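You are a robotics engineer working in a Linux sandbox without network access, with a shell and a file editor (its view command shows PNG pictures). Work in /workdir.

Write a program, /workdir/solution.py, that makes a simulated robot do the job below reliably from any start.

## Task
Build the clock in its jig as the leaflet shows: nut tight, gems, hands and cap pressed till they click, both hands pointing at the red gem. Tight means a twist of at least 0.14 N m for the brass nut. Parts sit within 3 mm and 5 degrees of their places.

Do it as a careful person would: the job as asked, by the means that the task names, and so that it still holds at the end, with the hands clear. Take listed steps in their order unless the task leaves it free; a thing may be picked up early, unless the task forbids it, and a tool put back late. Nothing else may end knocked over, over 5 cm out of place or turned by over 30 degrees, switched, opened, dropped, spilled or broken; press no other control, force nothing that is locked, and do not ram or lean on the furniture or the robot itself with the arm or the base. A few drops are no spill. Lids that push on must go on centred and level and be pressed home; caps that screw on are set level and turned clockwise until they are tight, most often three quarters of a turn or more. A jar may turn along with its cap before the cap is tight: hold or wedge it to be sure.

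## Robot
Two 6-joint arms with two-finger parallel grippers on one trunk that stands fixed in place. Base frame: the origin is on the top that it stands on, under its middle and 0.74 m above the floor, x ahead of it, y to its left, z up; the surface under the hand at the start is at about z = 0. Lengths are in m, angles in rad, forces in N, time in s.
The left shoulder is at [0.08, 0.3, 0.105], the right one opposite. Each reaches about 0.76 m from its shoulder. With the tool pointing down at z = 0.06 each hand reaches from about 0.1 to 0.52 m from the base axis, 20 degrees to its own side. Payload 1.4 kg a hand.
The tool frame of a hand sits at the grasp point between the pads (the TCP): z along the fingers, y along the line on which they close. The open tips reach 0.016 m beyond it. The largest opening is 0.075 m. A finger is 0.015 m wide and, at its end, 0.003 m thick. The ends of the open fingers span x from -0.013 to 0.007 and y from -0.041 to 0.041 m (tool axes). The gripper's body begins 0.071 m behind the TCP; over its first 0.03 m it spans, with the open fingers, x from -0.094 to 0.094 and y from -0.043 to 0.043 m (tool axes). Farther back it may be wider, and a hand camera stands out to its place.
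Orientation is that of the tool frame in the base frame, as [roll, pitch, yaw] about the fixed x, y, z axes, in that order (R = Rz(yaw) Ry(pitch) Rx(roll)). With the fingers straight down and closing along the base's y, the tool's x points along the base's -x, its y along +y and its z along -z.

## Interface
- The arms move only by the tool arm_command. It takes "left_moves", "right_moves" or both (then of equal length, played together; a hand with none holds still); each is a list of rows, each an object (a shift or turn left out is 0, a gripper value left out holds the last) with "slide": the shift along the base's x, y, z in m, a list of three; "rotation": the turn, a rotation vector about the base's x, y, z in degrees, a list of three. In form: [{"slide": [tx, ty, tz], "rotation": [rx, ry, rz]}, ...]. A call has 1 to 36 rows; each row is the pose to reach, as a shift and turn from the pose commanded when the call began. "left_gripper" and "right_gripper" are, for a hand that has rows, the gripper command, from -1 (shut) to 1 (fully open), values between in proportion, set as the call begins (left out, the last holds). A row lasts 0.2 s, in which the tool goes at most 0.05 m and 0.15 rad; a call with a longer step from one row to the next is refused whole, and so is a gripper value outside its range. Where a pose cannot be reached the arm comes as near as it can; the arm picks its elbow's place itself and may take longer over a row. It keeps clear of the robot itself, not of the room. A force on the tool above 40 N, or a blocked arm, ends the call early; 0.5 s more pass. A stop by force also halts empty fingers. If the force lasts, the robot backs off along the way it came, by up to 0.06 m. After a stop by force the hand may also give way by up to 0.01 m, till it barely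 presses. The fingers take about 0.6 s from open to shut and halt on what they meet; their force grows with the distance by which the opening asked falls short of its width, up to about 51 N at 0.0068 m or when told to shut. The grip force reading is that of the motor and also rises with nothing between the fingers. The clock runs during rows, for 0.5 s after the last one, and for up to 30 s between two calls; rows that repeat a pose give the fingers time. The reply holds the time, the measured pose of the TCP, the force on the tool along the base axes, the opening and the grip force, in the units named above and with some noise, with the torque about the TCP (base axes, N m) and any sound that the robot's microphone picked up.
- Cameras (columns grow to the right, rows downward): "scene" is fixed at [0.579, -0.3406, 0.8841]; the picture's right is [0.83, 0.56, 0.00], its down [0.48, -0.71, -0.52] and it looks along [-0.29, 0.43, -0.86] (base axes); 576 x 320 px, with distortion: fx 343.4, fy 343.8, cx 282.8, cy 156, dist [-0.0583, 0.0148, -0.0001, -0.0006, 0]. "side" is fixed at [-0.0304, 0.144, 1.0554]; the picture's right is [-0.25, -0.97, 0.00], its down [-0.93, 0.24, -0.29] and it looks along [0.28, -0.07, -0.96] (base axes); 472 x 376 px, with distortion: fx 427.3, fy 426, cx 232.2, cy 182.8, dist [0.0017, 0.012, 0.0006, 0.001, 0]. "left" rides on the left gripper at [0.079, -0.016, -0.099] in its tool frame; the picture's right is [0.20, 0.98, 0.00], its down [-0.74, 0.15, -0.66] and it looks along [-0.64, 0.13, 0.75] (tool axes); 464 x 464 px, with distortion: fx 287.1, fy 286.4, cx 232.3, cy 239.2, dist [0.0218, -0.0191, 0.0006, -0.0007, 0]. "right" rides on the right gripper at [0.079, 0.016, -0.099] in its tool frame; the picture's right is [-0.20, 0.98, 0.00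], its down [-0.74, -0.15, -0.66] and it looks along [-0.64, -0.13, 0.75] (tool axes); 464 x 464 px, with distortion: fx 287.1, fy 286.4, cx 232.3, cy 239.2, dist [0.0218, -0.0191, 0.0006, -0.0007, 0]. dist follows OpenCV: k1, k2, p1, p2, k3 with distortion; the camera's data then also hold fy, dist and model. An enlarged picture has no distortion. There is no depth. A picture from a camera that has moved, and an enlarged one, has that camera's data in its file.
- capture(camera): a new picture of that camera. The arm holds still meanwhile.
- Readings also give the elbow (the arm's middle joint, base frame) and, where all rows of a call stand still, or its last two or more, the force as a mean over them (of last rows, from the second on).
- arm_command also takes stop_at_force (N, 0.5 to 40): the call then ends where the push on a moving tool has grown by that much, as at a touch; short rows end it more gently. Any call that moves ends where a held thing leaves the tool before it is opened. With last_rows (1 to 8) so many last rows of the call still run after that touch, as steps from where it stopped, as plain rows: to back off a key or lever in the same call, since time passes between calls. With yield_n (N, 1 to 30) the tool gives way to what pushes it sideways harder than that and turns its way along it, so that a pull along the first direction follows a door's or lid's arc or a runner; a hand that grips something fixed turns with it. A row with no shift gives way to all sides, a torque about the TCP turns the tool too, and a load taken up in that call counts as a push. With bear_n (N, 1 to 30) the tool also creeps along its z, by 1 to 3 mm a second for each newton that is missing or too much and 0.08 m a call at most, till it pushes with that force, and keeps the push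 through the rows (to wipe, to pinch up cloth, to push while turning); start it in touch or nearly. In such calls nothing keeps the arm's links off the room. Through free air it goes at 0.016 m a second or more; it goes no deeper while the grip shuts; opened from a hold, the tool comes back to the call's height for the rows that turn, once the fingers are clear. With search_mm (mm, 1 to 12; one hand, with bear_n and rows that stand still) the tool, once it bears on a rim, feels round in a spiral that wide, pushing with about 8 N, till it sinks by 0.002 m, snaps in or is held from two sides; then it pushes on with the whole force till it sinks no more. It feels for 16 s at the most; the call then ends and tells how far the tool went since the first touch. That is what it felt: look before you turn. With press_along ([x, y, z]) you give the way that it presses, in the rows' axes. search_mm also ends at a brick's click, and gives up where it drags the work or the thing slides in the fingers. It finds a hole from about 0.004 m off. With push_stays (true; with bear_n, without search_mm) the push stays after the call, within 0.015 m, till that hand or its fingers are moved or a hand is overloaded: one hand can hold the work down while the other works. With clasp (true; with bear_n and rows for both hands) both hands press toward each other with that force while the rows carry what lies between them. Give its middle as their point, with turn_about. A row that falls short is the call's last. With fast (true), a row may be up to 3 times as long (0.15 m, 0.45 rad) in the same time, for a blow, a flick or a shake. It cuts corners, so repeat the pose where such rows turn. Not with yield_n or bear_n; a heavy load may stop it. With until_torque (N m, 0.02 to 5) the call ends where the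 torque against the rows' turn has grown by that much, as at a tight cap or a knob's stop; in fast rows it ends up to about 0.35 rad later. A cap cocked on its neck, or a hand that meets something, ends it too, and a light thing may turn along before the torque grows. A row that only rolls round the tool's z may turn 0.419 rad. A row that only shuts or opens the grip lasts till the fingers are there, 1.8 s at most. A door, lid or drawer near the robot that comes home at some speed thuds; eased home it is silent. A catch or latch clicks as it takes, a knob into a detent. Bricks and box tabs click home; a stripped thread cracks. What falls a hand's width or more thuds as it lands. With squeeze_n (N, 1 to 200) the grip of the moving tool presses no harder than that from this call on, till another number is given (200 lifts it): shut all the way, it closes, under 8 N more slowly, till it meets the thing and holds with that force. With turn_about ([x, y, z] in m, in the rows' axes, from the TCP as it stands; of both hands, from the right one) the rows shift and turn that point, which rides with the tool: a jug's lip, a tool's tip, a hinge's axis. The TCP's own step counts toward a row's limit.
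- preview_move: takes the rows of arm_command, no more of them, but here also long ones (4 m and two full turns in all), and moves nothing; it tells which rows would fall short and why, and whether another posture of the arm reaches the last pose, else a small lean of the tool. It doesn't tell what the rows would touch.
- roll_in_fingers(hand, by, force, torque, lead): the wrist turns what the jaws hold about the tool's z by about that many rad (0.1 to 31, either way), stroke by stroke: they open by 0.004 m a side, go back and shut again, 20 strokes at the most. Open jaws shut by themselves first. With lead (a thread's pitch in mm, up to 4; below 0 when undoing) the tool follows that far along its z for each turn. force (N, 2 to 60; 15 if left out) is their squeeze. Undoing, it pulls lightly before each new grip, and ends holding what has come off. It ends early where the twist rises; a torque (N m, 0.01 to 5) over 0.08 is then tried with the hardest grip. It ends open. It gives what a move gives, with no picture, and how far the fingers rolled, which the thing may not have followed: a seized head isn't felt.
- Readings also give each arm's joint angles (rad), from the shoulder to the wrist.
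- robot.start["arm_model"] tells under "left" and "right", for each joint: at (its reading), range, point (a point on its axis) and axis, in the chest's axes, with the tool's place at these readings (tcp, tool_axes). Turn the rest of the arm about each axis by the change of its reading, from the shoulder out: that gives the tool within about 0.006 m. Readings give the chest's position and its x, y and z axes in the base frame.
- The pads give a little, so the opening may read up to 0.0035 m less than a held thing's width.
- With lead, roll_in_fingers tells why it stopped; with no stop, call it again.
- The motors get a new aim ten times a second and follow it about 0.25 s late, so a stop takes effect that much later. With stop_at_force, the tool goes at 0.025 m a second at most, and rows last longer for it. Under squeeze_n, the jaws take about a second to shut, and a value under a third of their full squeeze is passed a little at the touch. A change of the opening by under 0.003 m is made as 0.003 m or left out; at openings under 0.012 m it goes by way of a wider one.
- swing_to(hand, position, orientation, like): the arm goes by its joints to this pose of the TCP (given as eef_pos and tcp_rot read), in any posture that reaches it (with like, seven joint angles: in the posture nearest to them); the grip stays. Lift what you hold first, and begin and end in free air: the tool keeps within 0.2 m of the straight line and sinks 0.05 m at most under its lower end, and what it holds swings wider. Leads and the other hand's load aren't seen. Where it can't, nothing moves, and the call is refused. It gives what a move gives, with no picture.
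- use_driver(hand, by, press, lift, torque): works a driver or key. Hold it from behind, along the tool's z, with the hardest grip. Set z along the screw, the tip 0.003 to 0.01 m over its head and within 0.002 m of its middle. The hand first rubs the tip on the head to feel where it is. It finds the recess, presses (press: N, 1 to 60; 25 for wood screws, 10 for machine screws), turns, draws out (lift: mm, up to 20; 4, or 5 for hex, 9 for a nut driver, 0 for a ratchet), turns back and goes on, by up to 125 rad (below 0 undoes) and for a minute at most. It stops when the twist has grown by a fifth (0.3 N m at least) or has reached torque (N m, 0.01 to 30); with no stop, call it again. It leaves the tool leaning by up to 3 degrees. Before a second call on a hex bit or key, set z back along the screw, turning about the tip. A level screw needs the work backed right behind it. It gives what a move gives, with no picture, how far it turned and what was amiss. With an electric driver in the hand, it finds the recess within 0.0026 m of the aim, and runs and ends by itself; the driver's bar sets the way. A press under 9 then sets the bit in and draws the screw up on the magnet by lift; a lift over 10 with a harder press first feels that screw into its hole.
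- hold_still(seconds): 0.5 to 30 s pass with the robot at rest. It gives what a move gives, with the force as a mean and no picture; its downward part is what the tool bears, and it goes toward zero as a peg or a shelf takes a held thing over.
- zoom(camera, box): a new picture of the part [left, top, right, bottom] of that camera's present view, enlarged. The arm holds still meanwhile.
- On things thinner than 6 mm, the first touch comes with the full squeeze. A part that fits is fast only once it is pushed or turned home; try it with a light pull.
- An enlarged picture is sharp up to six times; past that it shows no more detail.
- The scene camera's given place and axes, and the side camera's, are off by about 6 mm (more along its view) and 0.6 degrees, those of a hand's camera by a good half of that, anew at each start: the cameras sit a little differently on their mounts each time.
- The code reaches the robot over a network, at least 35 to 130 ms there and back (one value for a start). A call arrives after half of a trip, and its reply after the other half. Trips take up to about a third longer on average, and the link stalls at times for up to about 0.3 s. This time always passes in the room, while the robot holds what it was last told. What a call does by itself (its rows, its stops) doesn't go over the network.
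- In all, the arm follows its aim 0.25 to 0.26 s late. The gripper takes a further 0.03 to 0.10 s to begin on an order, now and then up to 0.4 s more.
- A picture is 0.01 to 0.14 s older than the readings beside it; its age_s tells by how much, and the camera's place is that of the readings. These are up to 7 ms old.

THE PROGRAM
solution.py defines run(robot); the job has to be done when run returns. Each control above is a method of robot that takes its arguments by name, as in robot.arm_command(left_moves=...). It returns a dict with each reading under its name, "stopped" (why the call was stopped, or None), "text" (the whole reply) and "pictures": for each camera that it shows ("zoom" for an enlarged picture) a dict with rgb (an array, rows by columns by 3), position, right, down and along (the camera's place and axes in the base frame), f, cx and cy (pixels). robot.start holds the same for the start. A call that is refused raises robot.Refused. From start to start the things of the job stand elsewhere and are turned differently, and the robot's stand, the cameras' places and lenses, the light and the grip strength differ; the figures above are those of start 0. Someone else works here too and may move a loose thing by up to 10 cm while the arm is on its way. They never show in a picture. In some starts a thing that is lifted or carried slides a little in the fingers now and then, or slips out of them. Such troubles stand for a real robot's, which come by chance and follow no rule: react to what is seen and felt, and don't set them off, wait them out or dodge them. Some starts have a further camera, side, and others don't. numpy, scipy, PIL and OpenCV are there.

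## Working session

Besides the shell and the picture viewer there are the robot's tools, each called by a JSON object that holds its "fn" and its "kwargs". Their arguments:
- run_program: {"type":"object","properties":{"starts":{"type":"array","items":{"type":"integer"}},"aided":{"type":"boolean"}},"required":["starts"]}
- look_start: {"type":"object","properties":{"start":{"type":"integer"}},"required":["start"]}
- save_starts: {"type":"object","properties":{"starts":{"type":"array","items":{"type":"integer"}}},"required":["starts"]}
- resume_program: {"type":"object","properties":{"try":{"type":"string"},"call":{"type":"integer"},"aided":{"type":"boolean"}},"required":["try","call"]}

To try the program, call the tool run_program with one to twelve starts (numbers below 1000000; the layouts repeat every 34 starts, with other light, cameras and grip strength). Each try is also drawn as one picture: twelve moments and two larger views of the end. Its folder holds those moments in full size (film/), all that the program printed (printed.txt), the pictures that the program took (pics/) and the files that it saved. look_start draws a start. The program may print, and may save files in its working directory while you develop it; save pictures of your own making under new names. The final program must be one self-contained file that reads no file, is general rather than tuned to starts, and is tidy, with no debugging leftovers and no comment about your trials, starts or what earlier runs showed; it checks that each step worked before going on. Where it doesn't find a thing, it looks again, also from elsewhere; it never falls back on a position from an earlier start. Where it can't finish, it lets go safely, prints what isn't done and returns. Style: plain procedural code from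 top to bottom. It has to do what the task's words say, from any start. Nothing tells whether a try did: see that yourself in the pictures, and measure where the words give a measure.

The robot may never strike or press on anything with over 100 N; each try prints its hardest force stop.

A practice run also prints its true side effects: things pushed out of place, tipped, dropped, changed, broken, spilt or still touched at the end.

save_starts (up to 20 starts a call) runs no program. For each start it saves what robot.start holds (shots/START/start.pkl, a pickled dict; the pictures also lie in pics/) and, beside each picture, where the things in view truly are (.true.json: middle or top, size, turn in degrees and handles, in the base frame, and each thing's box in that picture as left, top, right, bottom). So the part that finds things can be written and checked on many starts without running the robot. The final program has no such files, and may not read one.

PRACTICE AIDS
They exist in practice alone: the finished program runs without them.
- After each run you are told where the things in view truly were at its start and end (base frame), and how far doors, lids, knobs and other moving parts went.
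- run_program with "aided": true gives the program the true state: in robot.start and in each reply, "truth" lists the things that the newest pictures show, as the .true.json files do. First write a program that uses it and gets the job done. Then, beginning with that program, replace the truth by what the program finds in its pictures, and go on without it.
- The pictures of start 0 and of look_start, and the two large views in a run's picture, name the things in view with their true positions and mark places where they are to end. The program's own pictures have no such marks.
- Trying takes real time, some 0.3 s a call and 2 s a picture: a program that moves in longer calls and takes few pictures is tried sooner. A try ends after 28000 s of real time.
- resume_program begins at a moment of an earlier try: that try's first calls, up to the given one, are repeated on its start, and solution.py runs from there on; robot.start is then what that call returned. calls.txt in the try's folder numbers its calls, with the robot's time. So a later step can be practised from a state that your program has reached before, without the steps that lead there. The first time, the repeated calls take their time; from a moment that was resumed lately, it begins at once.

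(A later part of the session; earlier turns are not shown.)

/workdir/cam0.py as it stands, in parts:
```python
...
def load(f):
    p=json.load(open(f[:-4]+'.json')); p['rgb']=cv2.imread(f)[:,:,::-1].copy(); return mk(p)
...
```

View /workdir/v/end_049.png

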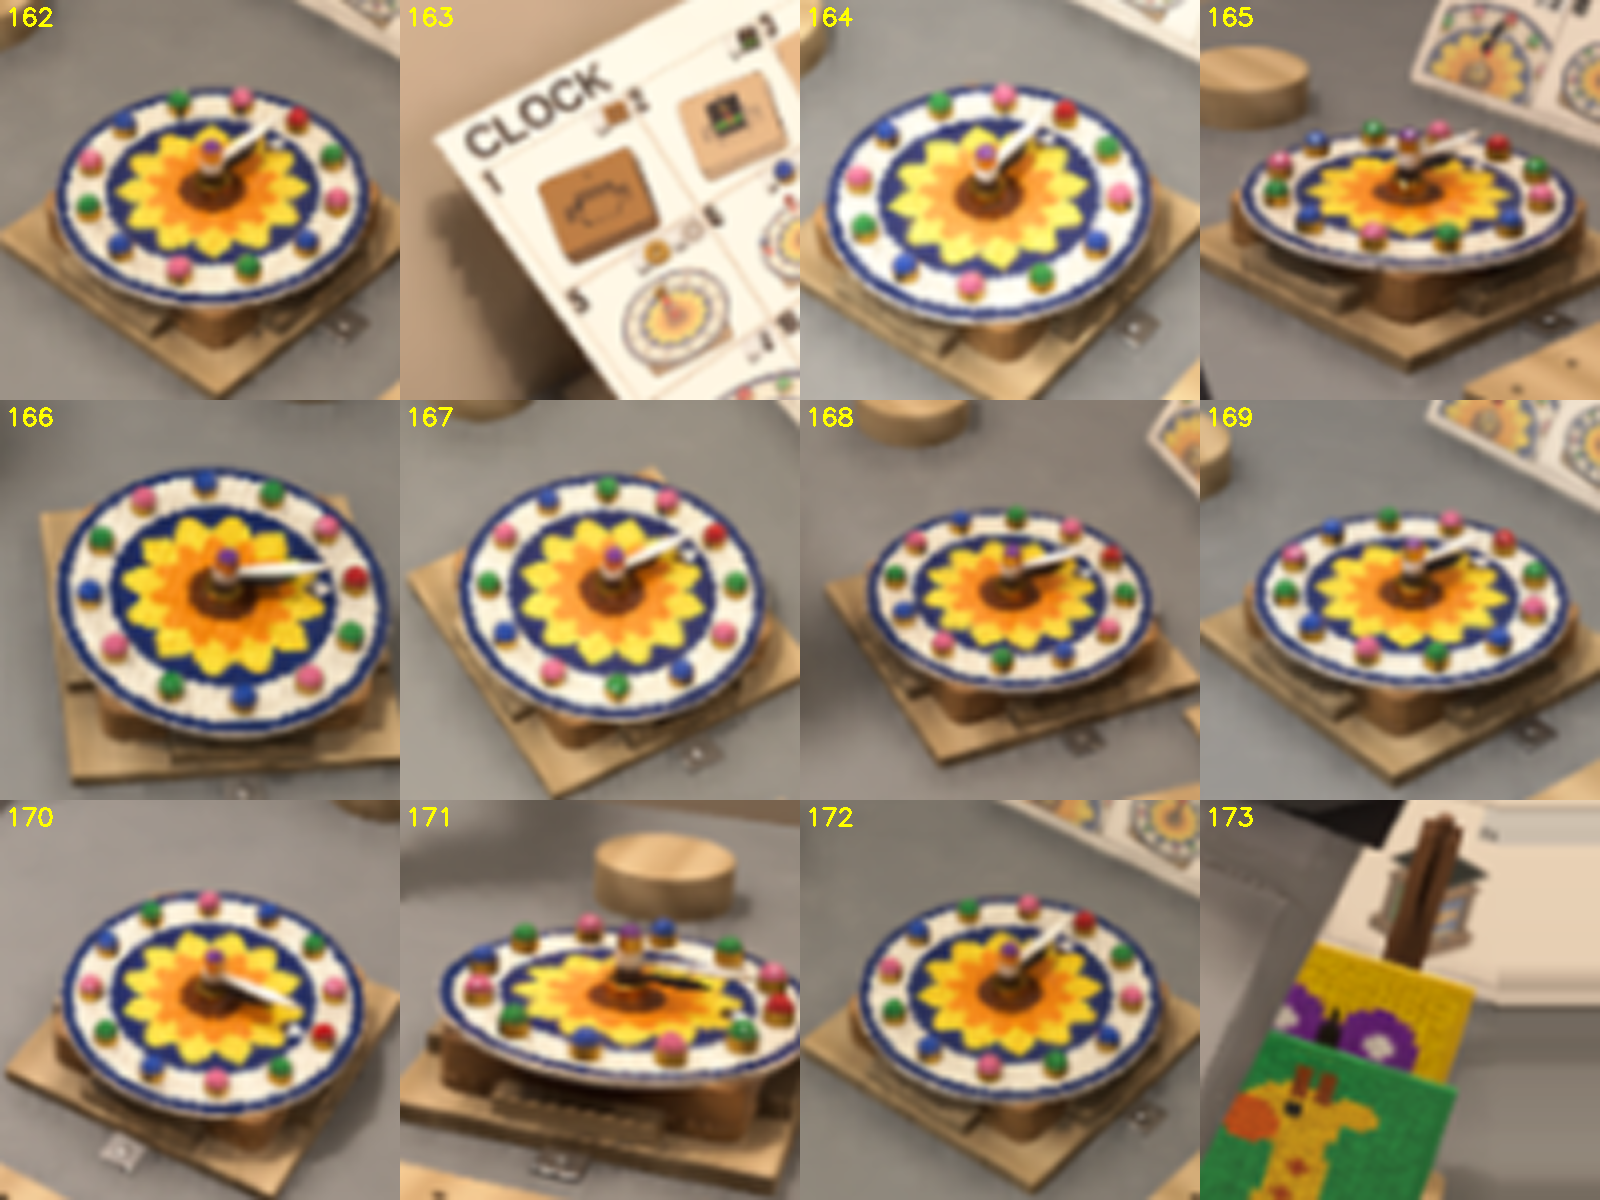

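```bash
cd /workdir && python3 - <<'E'
import glob,cv2,numpy as np
ims=[cv2.resize(cv2.imread(sorted(glob.glob(f'runs/049_start{s}/film/*'))[-1])[40:320,160:520],None,fx=2.2,fy=2.2,interpolation=cv2.INTER_CUBIC) for s in (163,173)]
cv2.imwrite('v/end2.png',np.hstack(ims))
E
grep -h "nut turned" runs/048_start15[248]/log.txt runs/045_start14[0346]/log.txt | grep -i torque | cut -c1-260 | head -24
```

```text
[339 898s] nut turned 100.47 stopped in row 17 (left hand): the torque grew by the amount asked; the commanded pose is now the measured one [-0.2, 0.5, -0.9] [0.04, 0.01, -0.05]
[344 912s] nut turned 22.99 stopped in row 6 (left hand): the torque grew by the amount asked; the commanded pose is now the measured one [2.1, -0.2, 3.1] [0.03, -0.06, -0.1]
[323 960s] nut turned 121.78 stopped in row 19 (left hand): the torque grew by the amount asked; the commanded pose is now the measured one [0.2, 0.2, 0.3] [-0.06, 0.07, -0.13]
[328 1001s] nut turned 38.82 stopped in row 9 (left hand): the torque grew by the amount asked; the commanded pose is now the measured one [1.1, -0.3, 2.3] [0.09, 0.08, -0.07]
[392 962s] nut turned 131.72 stopped in row 20 (left hand): the torque grew by the amount asked; the commanded pose is now the measured one [0.0, 0.8, -0.1] [0.01, 0.01, -0.09]
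[397 980s] nut turned 31.31 stopped in row 8 (left hand): the torque grew by the amount asked; the commanded pose is now the measured one [1.6, -0.4, 1.3] [0.08, -0.09, -0.1]
[255 832s] nut turned 128.75 stopped in row 21 (left hand): the torque grew by the amount asked; the commanded pose is now the measured one [-1.1, -0.7, -0.2] [0.06, 0.0, -0.07]
[289 1096s] nut turned 79.96 stopped in row 14 (left hand): the torque grew by the amount asked; the commanded pose is now the measured one [1.1, 0.8, -0.5] [-0.1, -0.02, -0.1]
[293 1121s] nut turned 37.55 stopped in row 9 (left hand): the torque grew by the amount asked; the commanded pose is now the measured one [1.3, -0.5, 0.2] [0.09, 0.03, -0.12]
[286 1092s] nut turned 129.61 stopped in row 20 (left hand): the torque grew by the amount asked; the commanded pose is now the measured one [-0.3, 1.6, -0.2] [-0.07, 0.04, -0.07]
[290 1104s] nut turned 6.91 stopped in row 4 (left hand): the torque grew by the amount asked; the commanded pose is now the measured one [3.0, 0.0, 0.1] [0.05, 0.16, -0.03]
[286 956s] nut turned 122.62 stopped in row 20 (left hand): the torque grew by the amount asked; the commanded pose is now the measured one [0.6, -0.2, -1.0] [0.05, 0.02, -0.04]
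[291 967s] nut turned 14.14 stopped in row 4 (left hand): the torque grew by the amount asked; the commanded pose is now the measured one [1.7, -0.1, 0.9] [-0.01, -0.01, -0.05]
[259 973s] nut turned 175.98 stopped in row 27 (left hand): the torque grew by the amount asked; the commanded pose is now the measured one [-1.6, 0.6, 0.3] [0.01, 0.05, -0.01]
[264 989s] nut turned 28.96 stopped in row 7 (left hand): the torque grew by the amount asked; the commanded pose is now the measured one [2.0, 1.5, 2.2] [-0.13, -0.16, -0.08]
```

View /workdir/v/end2.png

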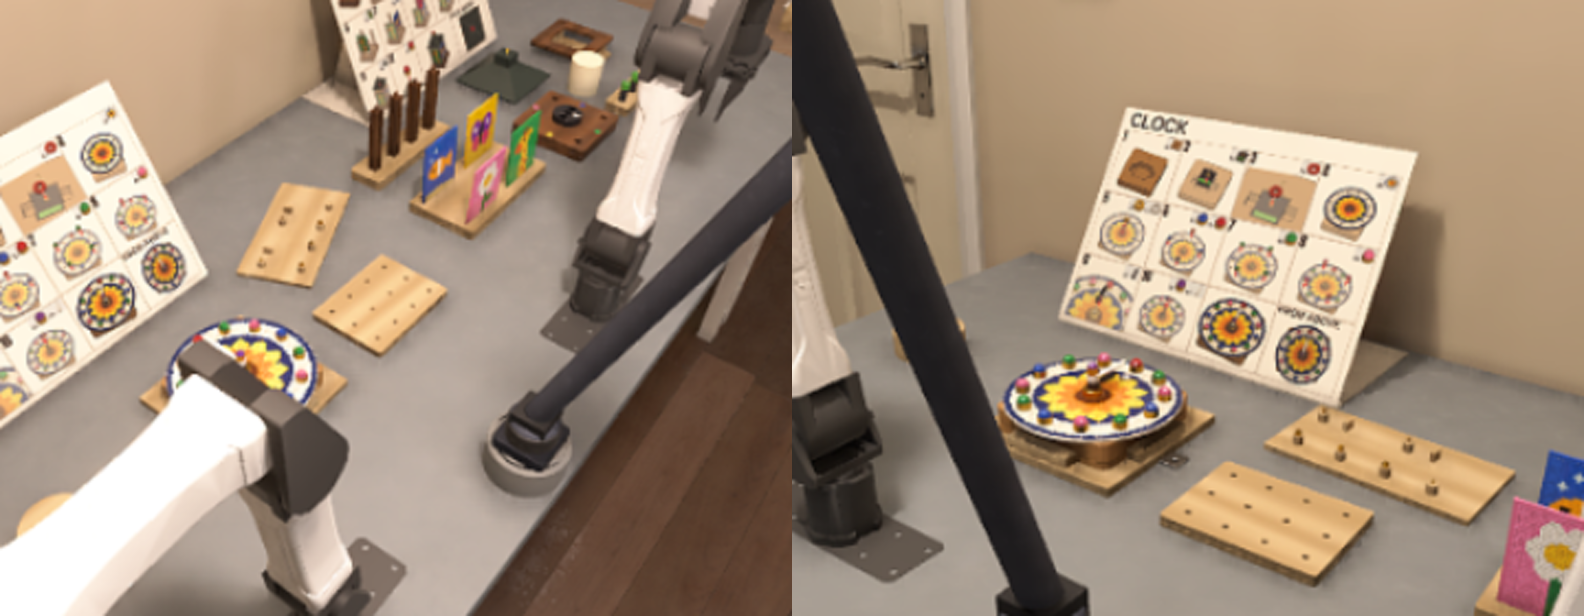

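```bash
cd /workdir && python3 - <<'E'
import glob,cv2,numpy as np,os
for s in range(162,174):
    L=[l.split() for l in open(f'runs/049_start{s}/calls.txt')]
    best=(0,0,0); a=0
    for i,l in enumerate(L):
        if l[3]!='arm_command':
            if i-a>best[0] and i<420: best=(i-a,a+1,i)
            a=i+1
    n,a,b=best
    t=[float(l[1]) for l in L]
    print(s,best,[(j+1,round(t[j]-t[j-1],1)) for j in range(b-20,b)] if s in(165,167) else '')
fs=sorted(glob.glob('runs/049_start163/pics/*_right.png')+glob.glob('runs/049_start163/pics/*_left.png'),key=lambda f:int(os.path.basename(f).split('_')[0]))
print(fs[-22:])
pick=[fs[-1],fs[-9],fs[-14],fs[-20]]
cv2.imwrite('v/e163.png',np.hstack([cv2.imread(f) for f in pick]))
E
sed -n 1,137p src/20_arm.py | grep -n "def " ; sed -n '/^def command/,/^def /p' src/*.py; sed -n '/^def as_rows/,/^def /p' src/*.py
```

```text
162 (69, 214, 282) 
163 (64, 344, 407) 
164 (64, 217, 280) 
165 (67, 208, 274) [(255, 1.4), (256, 3.3), (257, 1.3), (258, 2.2), (259, 8.3), (260, 1.4), (261, 3.4), (262, 1.2), (263, 2.1), (264, 6.4), (265, 1.4), (266, 2.5), (267, 1.2), (268, 1.4), (269, 1.6), (270, 1.4), (271, 1.8), (272, 1.7), (273, 7.1), (274, 1.2)]
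166 (62, 218, 279) 
167 (77, 230, 306) [(287, 2.0), (288, 10.9), (289, 1.5), (290, 3.4), (291, 1.3), (292, 2.2), (293, 7.9), (294, 1.4), (295, 3.5), (296, 1.3), (297, 2.0), (298, 6.3), (299, 1.5), (300, 2.2), (301, 1.5), (302, 1.4), (303, 1.5), (304, 1.5), (305, 1.9), (306, 6.6)]
168 (65, 199, 263) 
169 (65, 204, 268) 
170 (67, 218, 284) 
171 (68, 210, 277) 
172 (65, 216, 280) 
173 (64, 210, 273) 
['runs/049_start163/pics/974_right.png', 'runs/049_start163/pics/977_right.png', 'runs/049_start163/pics/995_right.png', 'runs/049_start163/pics/1026_left.png', 'runs/049_start163/pics/1029_left.png', 'runs/049_start163/pics/1042_left.png', 'runs/049_start163/pics/1056_right.png', 'runs/049_start163/pics/1058_right.png', 'runs/049_start163/pics/1074_left.png', 'runs/049_start163/pics/1084_left.png', 'runs/049_start163/pics/1094_left.png', 'runs/049_start163/pics/1107_right.png', 'runs/049_start163/pics/1109_right.png', 'runs/049_start163/pics/1126_left.png', 'runs/049_start163/pics/1136_left.png', 'runs/049_start163/pics/1152_left.png', 'runs/049_start163/pics/1160_right.png', 'runs/049_start163/pics/1187_left.png', 'runs/049_start163/pics/1190_left.png', 'runs/049_start163/pics/1206_left.png', 'runs/049_start163/pics/1210_left.png', 'runs/049_start163/pics/1213_left.png']
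23:def partner(hand):
27:def forward(q):
35:def backward(T):
53:def foot_of(hand, error):
57:def pose_at(hand, q):
62:def joints_for(hand, T):
69:def motor_angles(hand, read):
73:def as_read(hand, T):
77:def take_readings(reply):
84:def tool(hand):
88:def hand_turn(heading, lean=0.0, side=0.0):
93:def call(control, **arguments):
103:def as_rows(steps):
107:def command(hand, steps, gap=None, **options):
118:def between(A, B, stride, twist):
125:def follow(hand, poses, stride=0.04, rest=2, **options):
def command(hand, steps, gap=None, **options):
    """One arm_command. Each step is a turn and a shift from the present pose."""
    if gap is not None:
        opening[hand] = gap
        options[hand + "_gripper"] = float(np.clip(2 * gap / FULL_GAP - 1, -1, 1))
    reply = call("arm_command", **{hand + "_moves": as_rows(steps)}, **options)
    if reply["stopped"] and not options.keys() & {"bear_n", "until_torque", "stop_at_force"}:
        raise Trouble(reply["stopped"])
    return reply


def between(A, B, stride, twist):
def as_rows(steps):
    return [{"rotation": (np.asarray(s[:3]) / DEG).tolist(), "slide": np.asarray(s[3:], float).tolist()} for s in steps]


def command(hand, steps, gap=None, **options):
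```

View /workdir/v/e163.png

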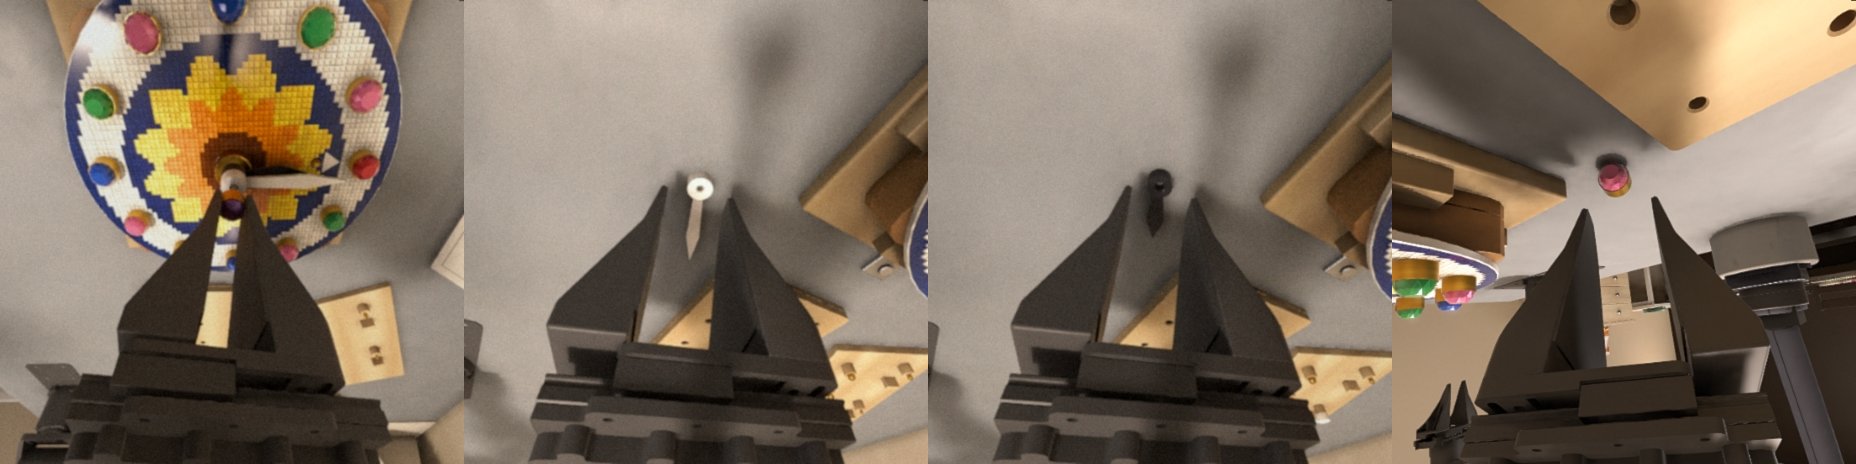

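```bash
cd /workdir && cat > meas.py <<'E'
import numpy as np
def run(r):
    def nut():
        t=r.capture(camera='left').get('truth')
        t=t if isinstance(t,list) else [dict(name=k,**v) if isinstance(v,dict) else v for k,v in t.items()]
        x=[x for x in t if 'brass nut' in str(x)]
        return [v for k,v in x[0].items() if 'turn' in k] if x and isinstance(x[0],dict) else str(x)[:300]
    def turn(a,**k):
        return r.arm_command(left_moves=[{'rotation':[0,0,a]}]*3,**k)
    print('nut',nut())
    for _ in range(2): turn(8)
    print('free',[round(turn(-4)['left_wrist_torque'][2],2) for _ in range(4)],nut())
    print('shut',turn(0,left_gripper=-1,squeeze_n=200)['left_finger_gap'],nut())
    out=[]
    for i in range(18):
        a=turn(-4); out.append((round(np.degrees(a['left_tcp_rot'][2])),round(a['left_wrist_torque'][2],2),nut()))
        if a['left_wrist_torque'][2]<-0.5: break
    print(out)
    turn(0,left_gripper=0)
E
cp meas.py solution.py
```

```text
(no output)
```

{"fn": "resume_program", "kwargs": {"try": "049_start165", "call": 270, "aided": true}}

```text
start 165: the program ran to its end; ended at 635 s after 47 calls; force stops 0; side effects: none; picture: runs/050_start165/film.png
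truly, at the start (base frame, m): clock movement middle [0.186, 0.48, 0.027], turned -32.0 degrees; rubber washer middle [0.411, 0.007, 0.02], turned -87.0 degrees; clock dial middle [0.428, 0.482, 0.032], turned -92.0 degrees; steel washer middle [0.414, -0.043, 0.019], turned -87.0 degrees; brass nut middle [0.417, -0.093, 0.022], turned -87.0 degrees; hour hand middle [0.471, -0.002, 0.022], turned -177.0 degrees; minute hand middle [0.478, -0.112, 0.022], turned -177.0 degrees; centre cap middle [0.439, -0.145, 0.014], turned 5.0 degrees; green gem middle [0.298, 0.036, 0.017], turned -90.0 degrees; pink gem middle [0.338, -0.004, 0.017], turned -90.0 degrees; blue gem middle [0.067, 0.166, 0.008], turned 20.0 degrees; green gem middle [0.224, -0.099, 0.008], turned 29.0 degrees; pink gem middle [0.159, -0.053, 0.008], turned 39.0 degrees; blue gem middle [0.338, 0.036, 0.017], turned -90.0 degrees; green gem middle [0.17, 0.04, 0.009], turned 67.0 degrees; pink gem middle [0.298, 0.076, 0.017], turned -90.0 degrees
truly, at the end (base frame, m): clock movement middle [0.331, 0.23, 0.047], turned -92.0 degrees; rubber washer middle [0.338, 0.231, 0.038], turned 49.0 degrees; clock dial middle [0.337, 0.23, 0.042], turned -91.0 degrees; steel washer middle [0.337, 0.23, 0.045], turned 179.0 degrees; brass nut middle [0.337, 0.23, 0.05], turned -62.0 degrees; hour hand middle [0.473, -0.001, 0.022], turned -177.0 degrees; minute hand middle [0.479, -0.111, 0.022], turned -177.0 degrees; centre cap middle [0.439, -0.145, 0.014], turned 3.0 degrees; green gem middle [0.298, 0.036, 0.017], turned -90.0 degrees; pink gem middle [0.338, -0.004, 0.017], turned -90.0 degrees; blue gem middle [0.067, 0.166, 0.008], turned 20.0 degrees; green gem middle [0.224, -0.099, 0.008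], turned 29.0 degrees; pink gem middle [0.159, -0.053, 0.008], turned 39.0 degrees; blue gem middle [0.338, 0.036, 0.017], turned -90.0 degrees; green gem middle [0.17, 0.04, 0.009], turned 67.0 degrees; pink gem middle [0.298, 0.076, 0.017], turned -90.0 degrees
nut []
free [0.04, 0.03, 0.03, 0.0] []
shut 0.0207 []
[(-129, 0.33, []), (-132, 0.37, []), (-137, 0.29, []), (-141, 0.23, []), (-145, 0.15, []), (-150, 0.05, []), (-155, -0.04, []), (-158, 0.04, []), (-160, 0.39, []), (-164, 0.39, []), (-168, 0.42, []), (-172, 0.45, []), (-175, 0.47, []), (-179, 0.54, []), (178, 0.59, []), (173, 0.59, []), (168, 0.46, []), (164, 0.35, [])]
```

{"fn": "resume_program", "kwargs": {"try": "049_start167", "call": 304, "aided": true}}

```text
start 167: the program ran to its end; ended at 720 s after 47 calls; force stops 0; side effects: none; picture: runs/051_start167/film.png
truly, at the start (base frame, m): clock movement middle [0.195, 0.36, 0.027], turned 67.0 degrees; rubber washer middle [0.423, -0.004, 0.02], turned -92.0 degrees; clock dial middle [0.365, 0.394, 0.032], turned -102.0 degrees; steel washer middle [0.422, -0.054, 0.019], turned -92.0 degrees; brass nut middle [0.42, -0.104, 0.022], turned -92.0 degrees; hour hand middle [0.483, -0.019, 0.022], turned 178.0 degrees; minute hand middle [0.48, -0.129, 0.022], turned 178.0 degrees; centre cap middle [0.44, -0.142, 0.014], turned -13.0 degrees; green gem middle [0.292, -0.035, 0.017], turned -90.0 degrees; pink gem middle [0.332, -0.075, 0.017], turned -90.0 degrees; blue gem middle [0.17, 0.057, 0.008], turned -48.0 degrees; green gem middle [0.265, -0.196, 0.008], turned 44.0 degrees; pink gem middle [0.093, 0.026, 0.008], turned -111.0 degrees; blue gem middle [0.332, -0.035, 0.017], turned -90.0 degrees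; green gem middle [0.252, -0.075, 0.017], turned -90.0 degrees; pink gem middle [0.309, 0.072, 0.008], turned 180.0 degrees
truly, at the end (base frame, m): clock movement middle [0.331, 0.18, 0.047], turned -91.0 degrees; rubber washer middle [0.337, 0.181, 0.038], turned -72.0 degrees; clock dial middle [0.337, 0.18, 0.042], turned -91.0 degrees; steel washer middle [0.337, 0.18, 0.045], turned 75.0 degrees; brass nut middle [0.337, 0.18, 0.05], turned -130.0 degrees; hour hand middle [0.483, -0.019, 0.022], turned 178.0 degrees; minute hand middle [0.48, -0.129, 0.022], turned 178.0 degrees; centre cap middle [0.441, -0.143, 0.014], turned -13.0 degrees; green gem middle [0.292, -0.035, 0.017], turned -90.0 degrees; pink gem middle [0.332, -0.075, 0.017], turned -90.0 degrees; blue gem middle [0.17, 0.057, 0.008], turned -48.0 degrees; green gem middle [0.265, -0.196, 0.008], turned 44.0 degrees; pink gem middle [0.093, 0.026, 0.008], turned -111.0 degrees; blue gem middle [0.332, -0.035, 0.017], turned -90.0 degrees; green gem middle [0.252, -0.075, 0.017], turned -90.0 degrees; pink gem middle [0.309, 0.072, 0.008], turned 180.0 degrees
nut []
free [0.03, 0.02, 0.05, 0.02] []
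shut 0.0196 []
[(-133, 0.12, []), (-137, 0.18, []), (-141, 0.18, []), (-144, 0.18, []), (-148, 0.2, []), (-152, 0.21, []), (-156, 0.26, []), (-160, 0.25, []), (-164, 0.28, []), (-168, 0.32, []), (-172, 0.34, []), (-176, 0.32, []), (-180, 0.37, []), (177, 0.35, []), (173, 0.36, []), (169, 0.38, []), (165, 0.41, []), (161, 0.41, [])]
```

```bash
cd /workdir && cp final_049.py solution.py; cat pm.py | head -20; ls runs/049_start167/pics/*.png | sed 's/.*\///' | sort -n | tail -62 | tr '\n' ' '
```

```text
# pm.py RUN from to [size] [cols] [filter]: montage of raw pictures of a run -> v/a.png
import sys,glob,os,cv2,numpy as np
run=sys.argv[1]; a,b=int(sys.argv[2]),int(sys.argv[3]); sz=int(sys.argv[4]) if len(sys.argv)>4 else 240; cols=int(sys.argv[5]) if len(sys.argv)>5 else 6
flt=sys.argv[6] if len(sys.argv)>6 else ''
fs=sorted((int(os.path.basename(f).split('_')[0]),f) for f in glob.glob(f'runs/{run}/pics/*.png'))
fs=[(n,f) for n,f in fs if a<=n<=b and flt in os.path.basename(f)]
ims=[]
for n,f in fs:
    im=cv2.resize(cv2.imread(f),(sz,sz),interpolation=cv2.INTER_AREA); cv2.putText(im,os.path.basename(f)[:-4],(3,14),0,0.45,(0,255,255),1); ims.append(im)
M=np.zeros(((len(ims)+cols-1)//cols*sz,cols*sz,3),np.uint8)
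for i,im in enumerate(ims): r,c=divmod(i,cols); M[r*sz:(r+1)*sz,c*sz:(c+1)*sz]=im
cv2.imwrite('v/a.png',M); print(len(ims),M.shape)
846_zoom.png 847_right.png 856_zoom.png 858_zoom.png 863_zoom.png 875_zoom.png 882_zoom.png 884_left.png 885_zoom.png 909_zoom.png 910_left.png 923_zoom.png 928_left.png 934_right.png 940_zoom.png 942_zoom.png 949_zoom.png 952_left.png 953_zoom.png 957_left.png 958_zoom.png 960_left.png 961_zoom.png 964_left.png 965_zoom.png 982_zoom.png 991_right.png 993_right.png 994_zoom.png 996_zoom.png 1002_zoom.png 1010_zoom.png 1011_left.png 1020_zoom.png 1023_left.png 1024_zoom.png 1034_left.png 1035_zoom.png 1041_zoom.png 1049_right.png 1051_right.png 1052_zoom.png 1054_zoom.png 1059_zoom.png 1067_zoom.png 1068_left.png 1075_zoom.png 1077_left.png 1078_zoom.png 1088_left.png 1089_zoom.png 1095_zoom.png 1096_right.png 1103_zoom.png 1106_zoom.png 1112_zoom.png 1118_zoom.png 1124_zoom.png 1126_left.png 1127_zoom.png 1129_left.png 1130_zoom.png 
```

```bash
cd /workdir && sed -n 73,137p src/20_arm.py; cat > meas2.py <<'E'
import numpy as np
def run(r):
    def tq(a): return (round(np.degrees(a['left_tcp_rot'][2])),round(a['left_wrist_torque'][2],2))
    def turn(a,**k): return r.arm_command(left_moves=[{'rotation':[0,0,a]}]*3,**k)
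    print('after shut',tq(r.start),r.start['left_finger_gap'],[tq(turn(0)) for _ in range(3)])
    print([tq(turn(-4)) for i in range(16)])
    print('hold',[tq(turn(0)) for _ in range(5)])
    print([tq(turn(-8)) for i in range(4)])
    turn(0,left_gripper=0)
E
cp meas2.py solution.py
```

```text
def as_read(hand, T):
    return shifted(forward(joints_for(hand, T)[0]), ARM_BASE[hand])


def take_readings(reply):
    reading.update({key: value for key, value in reply.items() if key.startswith(HANDS)})
    for hand in HANDS:
        if hand + "_eef_pos" in reply:
            read_pose[hand] = pose(Rotation.from_euler("xyz", reply[hand + "_tcp_rot"]).as_matrix(), reply[hand + "_eef_pos"])


def tool(hand):
    return pose_at(hand, motor_angles(hand, read_pose[hand]))


def hand_turn(heading, lean=0.0, side=0.0):
    """Fingers down with the camera looking along heading, then leaned ahead and aside."""
    return turn(UP * heading) @ turn([side, 0, 0]) @ turn([0, -lean, 0]) @ FINGERS_DOWN


def call(control, **arguments):
    try:
        reply = getattr(robot, control)(**arguments)
    except robot.Refused as refusal:
        raise Trouble(f"{control} was refused: {refusal}")
    take_readings(reply)
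    sounds.append(str(reply.get("heard")))
    return reply


def as_rows(steps):
    return [{"rotation": (np.asarray(s[:3]) / DEG).tolist(), "slide": np.asarray(s[3:], float).tolist()} for s in steps]


def command(hand, steps, gap=None, **options):
    """One arm_command. Each step is a turn and a shift from the present pose."""
    if gap is not None:
        opening[hand] = gap
        options[hand + "_gripper"] = float(np.clip(2 * gap / FULL_GAP - 1, -1, 1))
    reply = call("arm_command", **{hand + "_moves": as_rows(steps)}, **options)
    if reply["stopped"] and not options.keys() & {"bear_n", "until_torque", "stop_at_force"}:
        raise Trouble(reply["stopped"])
    return reply


def between(A, B, stride, twist):
    """Poses on the straight way from A to B, A left out."""
    d = difference(B, A)
    count = int(np.ceil(max(np.linalg.norm(d[3:]) / stride, np.linalg.norm(d[:3]) / twist, 1)))
    return [nudged(A, d * (i + 1) / count) for i in range(count)]


def follow(hand, poses, stride=0.04, rest=2, **options):
    """Takes the tool through these true poses."""
    way = [read_pose[hand]]
    for T in poses:
        way += between(way[-1], as_read(hand, T), stride, 0.38 if options.get("fast") else 0.13)
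    way += way[-1:] * rest
    for first in range(0, len(way) - 1, 36):
        reply = command(hand, [difference(T, way[first]) for T in way[first + 1:first + 37]], **options)
        if reply["stopped"]:
            break
    return reply
```

{"fn": "resume_program", "kwargs": {"try": "049_start167", "call": 302}}

```text
start 167: the program ran to its end; ended at 717 s after 29 calls; force stops 0; side effects: none; picture: runs/052_start167/film.png
truly, at the start (base frame, m): clock movement middle [0.195, 0.36, 0.027], turned 67.0 degrees; rubber washer middle [0.423, -0.004, 0.02], turned -92.0 degrees; clock dial middle [0.365, 0.394, 0.032], turned -102.0 degrees; steel washer middle [0.422, -0.054, 0.019], turned -92.0 degrees; brass nut middle [0.42, -0.104, 0.022], turned -92.0 degrees; hour hand middle [0.483, -0.019, 0.022], turned 178.0 degrees; minute hand middle [0.48, -0.129, 0.022], turned 178.0 degrees; centre cap middle [0.44, -0.142, 0.014], turned -13.0 degrees; green gem middle [0.292, -0.035, 0.017], turned -90.0 degrees; pink gem middle [0.332, -0.075, 0.017], turned -90.0 degrees; blue gem middle [0.17, 0.057, 0.008], turned -48.0 degrees; green gem middle [0.265, -0.196, 0.008], turned 44.0 degrees; pink gem middle [0.093, 0.026, 0.008], turned -111.0 degrees; blue gem middle [0.332, -0.035, 0.017], turned -90.0 degrees; green gem middle [0.252, -0.075, 0.017], turned -90.0 degrees; pink gem middle [0.309, 0.072, 0.008], turned 180.0 degrees
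truly, at the end (base frame, m): clock movement middle [0.331, 0.181, 0.047], turned -91.0 degrees; rubber washer middle [0.337, 0.181, 0.038], turned -72.0 degrees; clock dial middle [0.337, 0.18, 0.042], turned -92.0 degrees; steel washer middle [0.337, 0.181, 0.045], turned 69.0 degrees; brass nut middle [0.337, 0.18, 0.05], turned -144.0 degrees; hour hand middle [0.483, -0.019, 0.022], turned 178.0 degrees; minute hand middle [0.48, -0.129, 0.022], turned 178.0 degrees; centre cap middle [0.441, -0.143, 0.014], turned -13.0 degrees; green gem middle [0.292, -0.035, 0.017], turned -90.0 degrees; pink gem middle [0.332, -0.075, 0.017], turned -90.0 degrees; blue gem middle [0.17, 0.057, 0.008], turned -48.0 degrees; green gem middle [0.265, -0.196, 0.008], turned 44.0 degrees; pink gem middle [0.093, 0.026, 0.008], turned -111.0 degrees; blue gem middle [0.332, -0.035, 0.017], turned -90.0 degrees; green gem middle [0.252, -0.075, 0.017], turned -90.0 degrees; pink gem middle [0.309, 0.072, 0.008], turned 180.0 degrees
after shut (-120, 0.04) 0.0202 [(-120, -0.02), (-120, 0.04), (-120, 0.02)]
[(-123, 0.11), (-127, 0.23), (-130, 0.32), (-134, 0.35), (-138, 0.4), (-141, 0.39), (-145, 0.47), (-150, 0.34), (-154, 0.26), (-158, 0.28), (-162, 0.27), (-166, 0.31), (-170, 0.33), (-174, 0.38), (-178, 0.37), (178, 0.39)]
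hold [(178, 0.33), (178, 0.31), (178, 0.29), (177, 0.29), (177, 0.24)]
[(171, 0.41), (163, 0.43), (155, 0.46), (147, 0.53)]
```

```bash
cd /workdir && python3 - <<'E'
import pickle
f=open('runs/048_start152/rec.pkl','rb'); st=pickle.load(f); n=0
while n<346:
    c,a,r=pickle.load(f); n+=1
    if isinstance(r,dict) and n in (283,284,285,286,287,288,289,290,300,344):
        t=r.get('truth'); print(n,c,type(t),None if t is None else len(t), [x for x in t if 'nut' in str(x) and 'minute' not in str(x)] if t else '')
E
grep -n "trim" src/*.py | cut -c1-200
```

```text
283 capture <class 'list'> 16 [{'name': 'brass nut', 'centre': [0.336, 0.179, 0.056], 'size': [0.022, 0.022, 0.008], 'yaw': -93.0, 'tilt': 0, 'foot_top_z': [0.052, 0.059]}]
284 arm_command <class 'list'> 16 [{'name': 'brass nut', 'centre': [0.336, 0.179, 0.056], 'size': [0.022, 0.022, 0.008], 'yaw': -93.0, 'tilt': 0, 'foot_top_z': [0.052, 0.059]}]
285 arm_command <class 'list'> 16 [{'name': 'brass nut', 'centre': [0.336, 0.179, 0.056], 'size': [0.022, 0.022, 0.008], 'yaw': -93.0, 'tilt': 0, 'foot_top_z': [0.052, 0.059]}]
286 arm_command <class 'list'> 16 [{'name': 'brass nut', 'centre': [0.336, 0.179, 0.056], 'size': [0.022, 0.022, 0.008], 'yaw': -93.0, 'tilt': 0, 'foot_top_z': [0.052, 0.059]}]
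287 arm_command <class 'list'> 16 [{'name': 'brass nut', 'centre': [0.336, 0.179, 0.056], 'size': [0.022, 0.022, 0.008], 'yaw': -93.0, 'tilt': 0, 'foot_top_z': [0.052, 0.059]}]
288 arm_command <class 'list'> 16 [{'name': 'brass nut', 'centre': [0.336, 0.179, 0.056], 'size': [0.022, 0.022, 0.008], 'yaw': -93.0, 'tilt': 0, 'foot_top_z': [0.052, 0.059]}]
289 arm_command <class 'list'> 16 [{'name': 'brass nut', 'centre': [0.336, 0.179, 0.056], 'size': [0.022, 0.022, 0.008], 'yaw': -93.0, 'tilt': 0, 'foot_top_z': [0.052, 0.059]}]
290 arm_command <class 'list'> 16 [{'name': 'brass nut', 'centre': [0.336, 0.179, 0.056], 'size': [0.022, 0.022, 0.008], 'yaw': 59.0, 'tilt': 0, 'foot_top_z': [0.053, 0.06]}]
300 arm_command <class 'list'> 16 [{'name': 'brass nut', 'centre': [0.336, 0.179, 0.054], 'size': [0.022, 0.022, 0.008], 'yaw': 5.0, 'tilt': 0, 'foot_top_z': [0.05, 0.058]}]
344 arm_command <class 'list'> 16 [{'name': 'brass nut', 'centre': [0.337, 0.18, 0.05], 'size': [0.022, 0.022, 0.008], 'yaw': -110.0, 'tilt': 0, 'foot_top_z': [0.046, 0.053]}]
src/20_arm.py:18:trim = {hand: 0.0 for hand in HANDS}  # how much higher the tool is than that says, where it stands now
src/20_arm.py:59:    return shifted(foot_of(hand, arm_error[hand]) @ forward(q + arm_error[hand][:6]), trim[hand] * UP)
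src/20_arm.py:64:    q, stretch = backward(inverse(foot_of(hand, arm_error[hand])) @ shifted(T, -trim[hand] * UP))
src/37_moving.py:78:    trim[hand] = 0.0
src/70_handle.py:42:            trim[hand] += found.sunk
```

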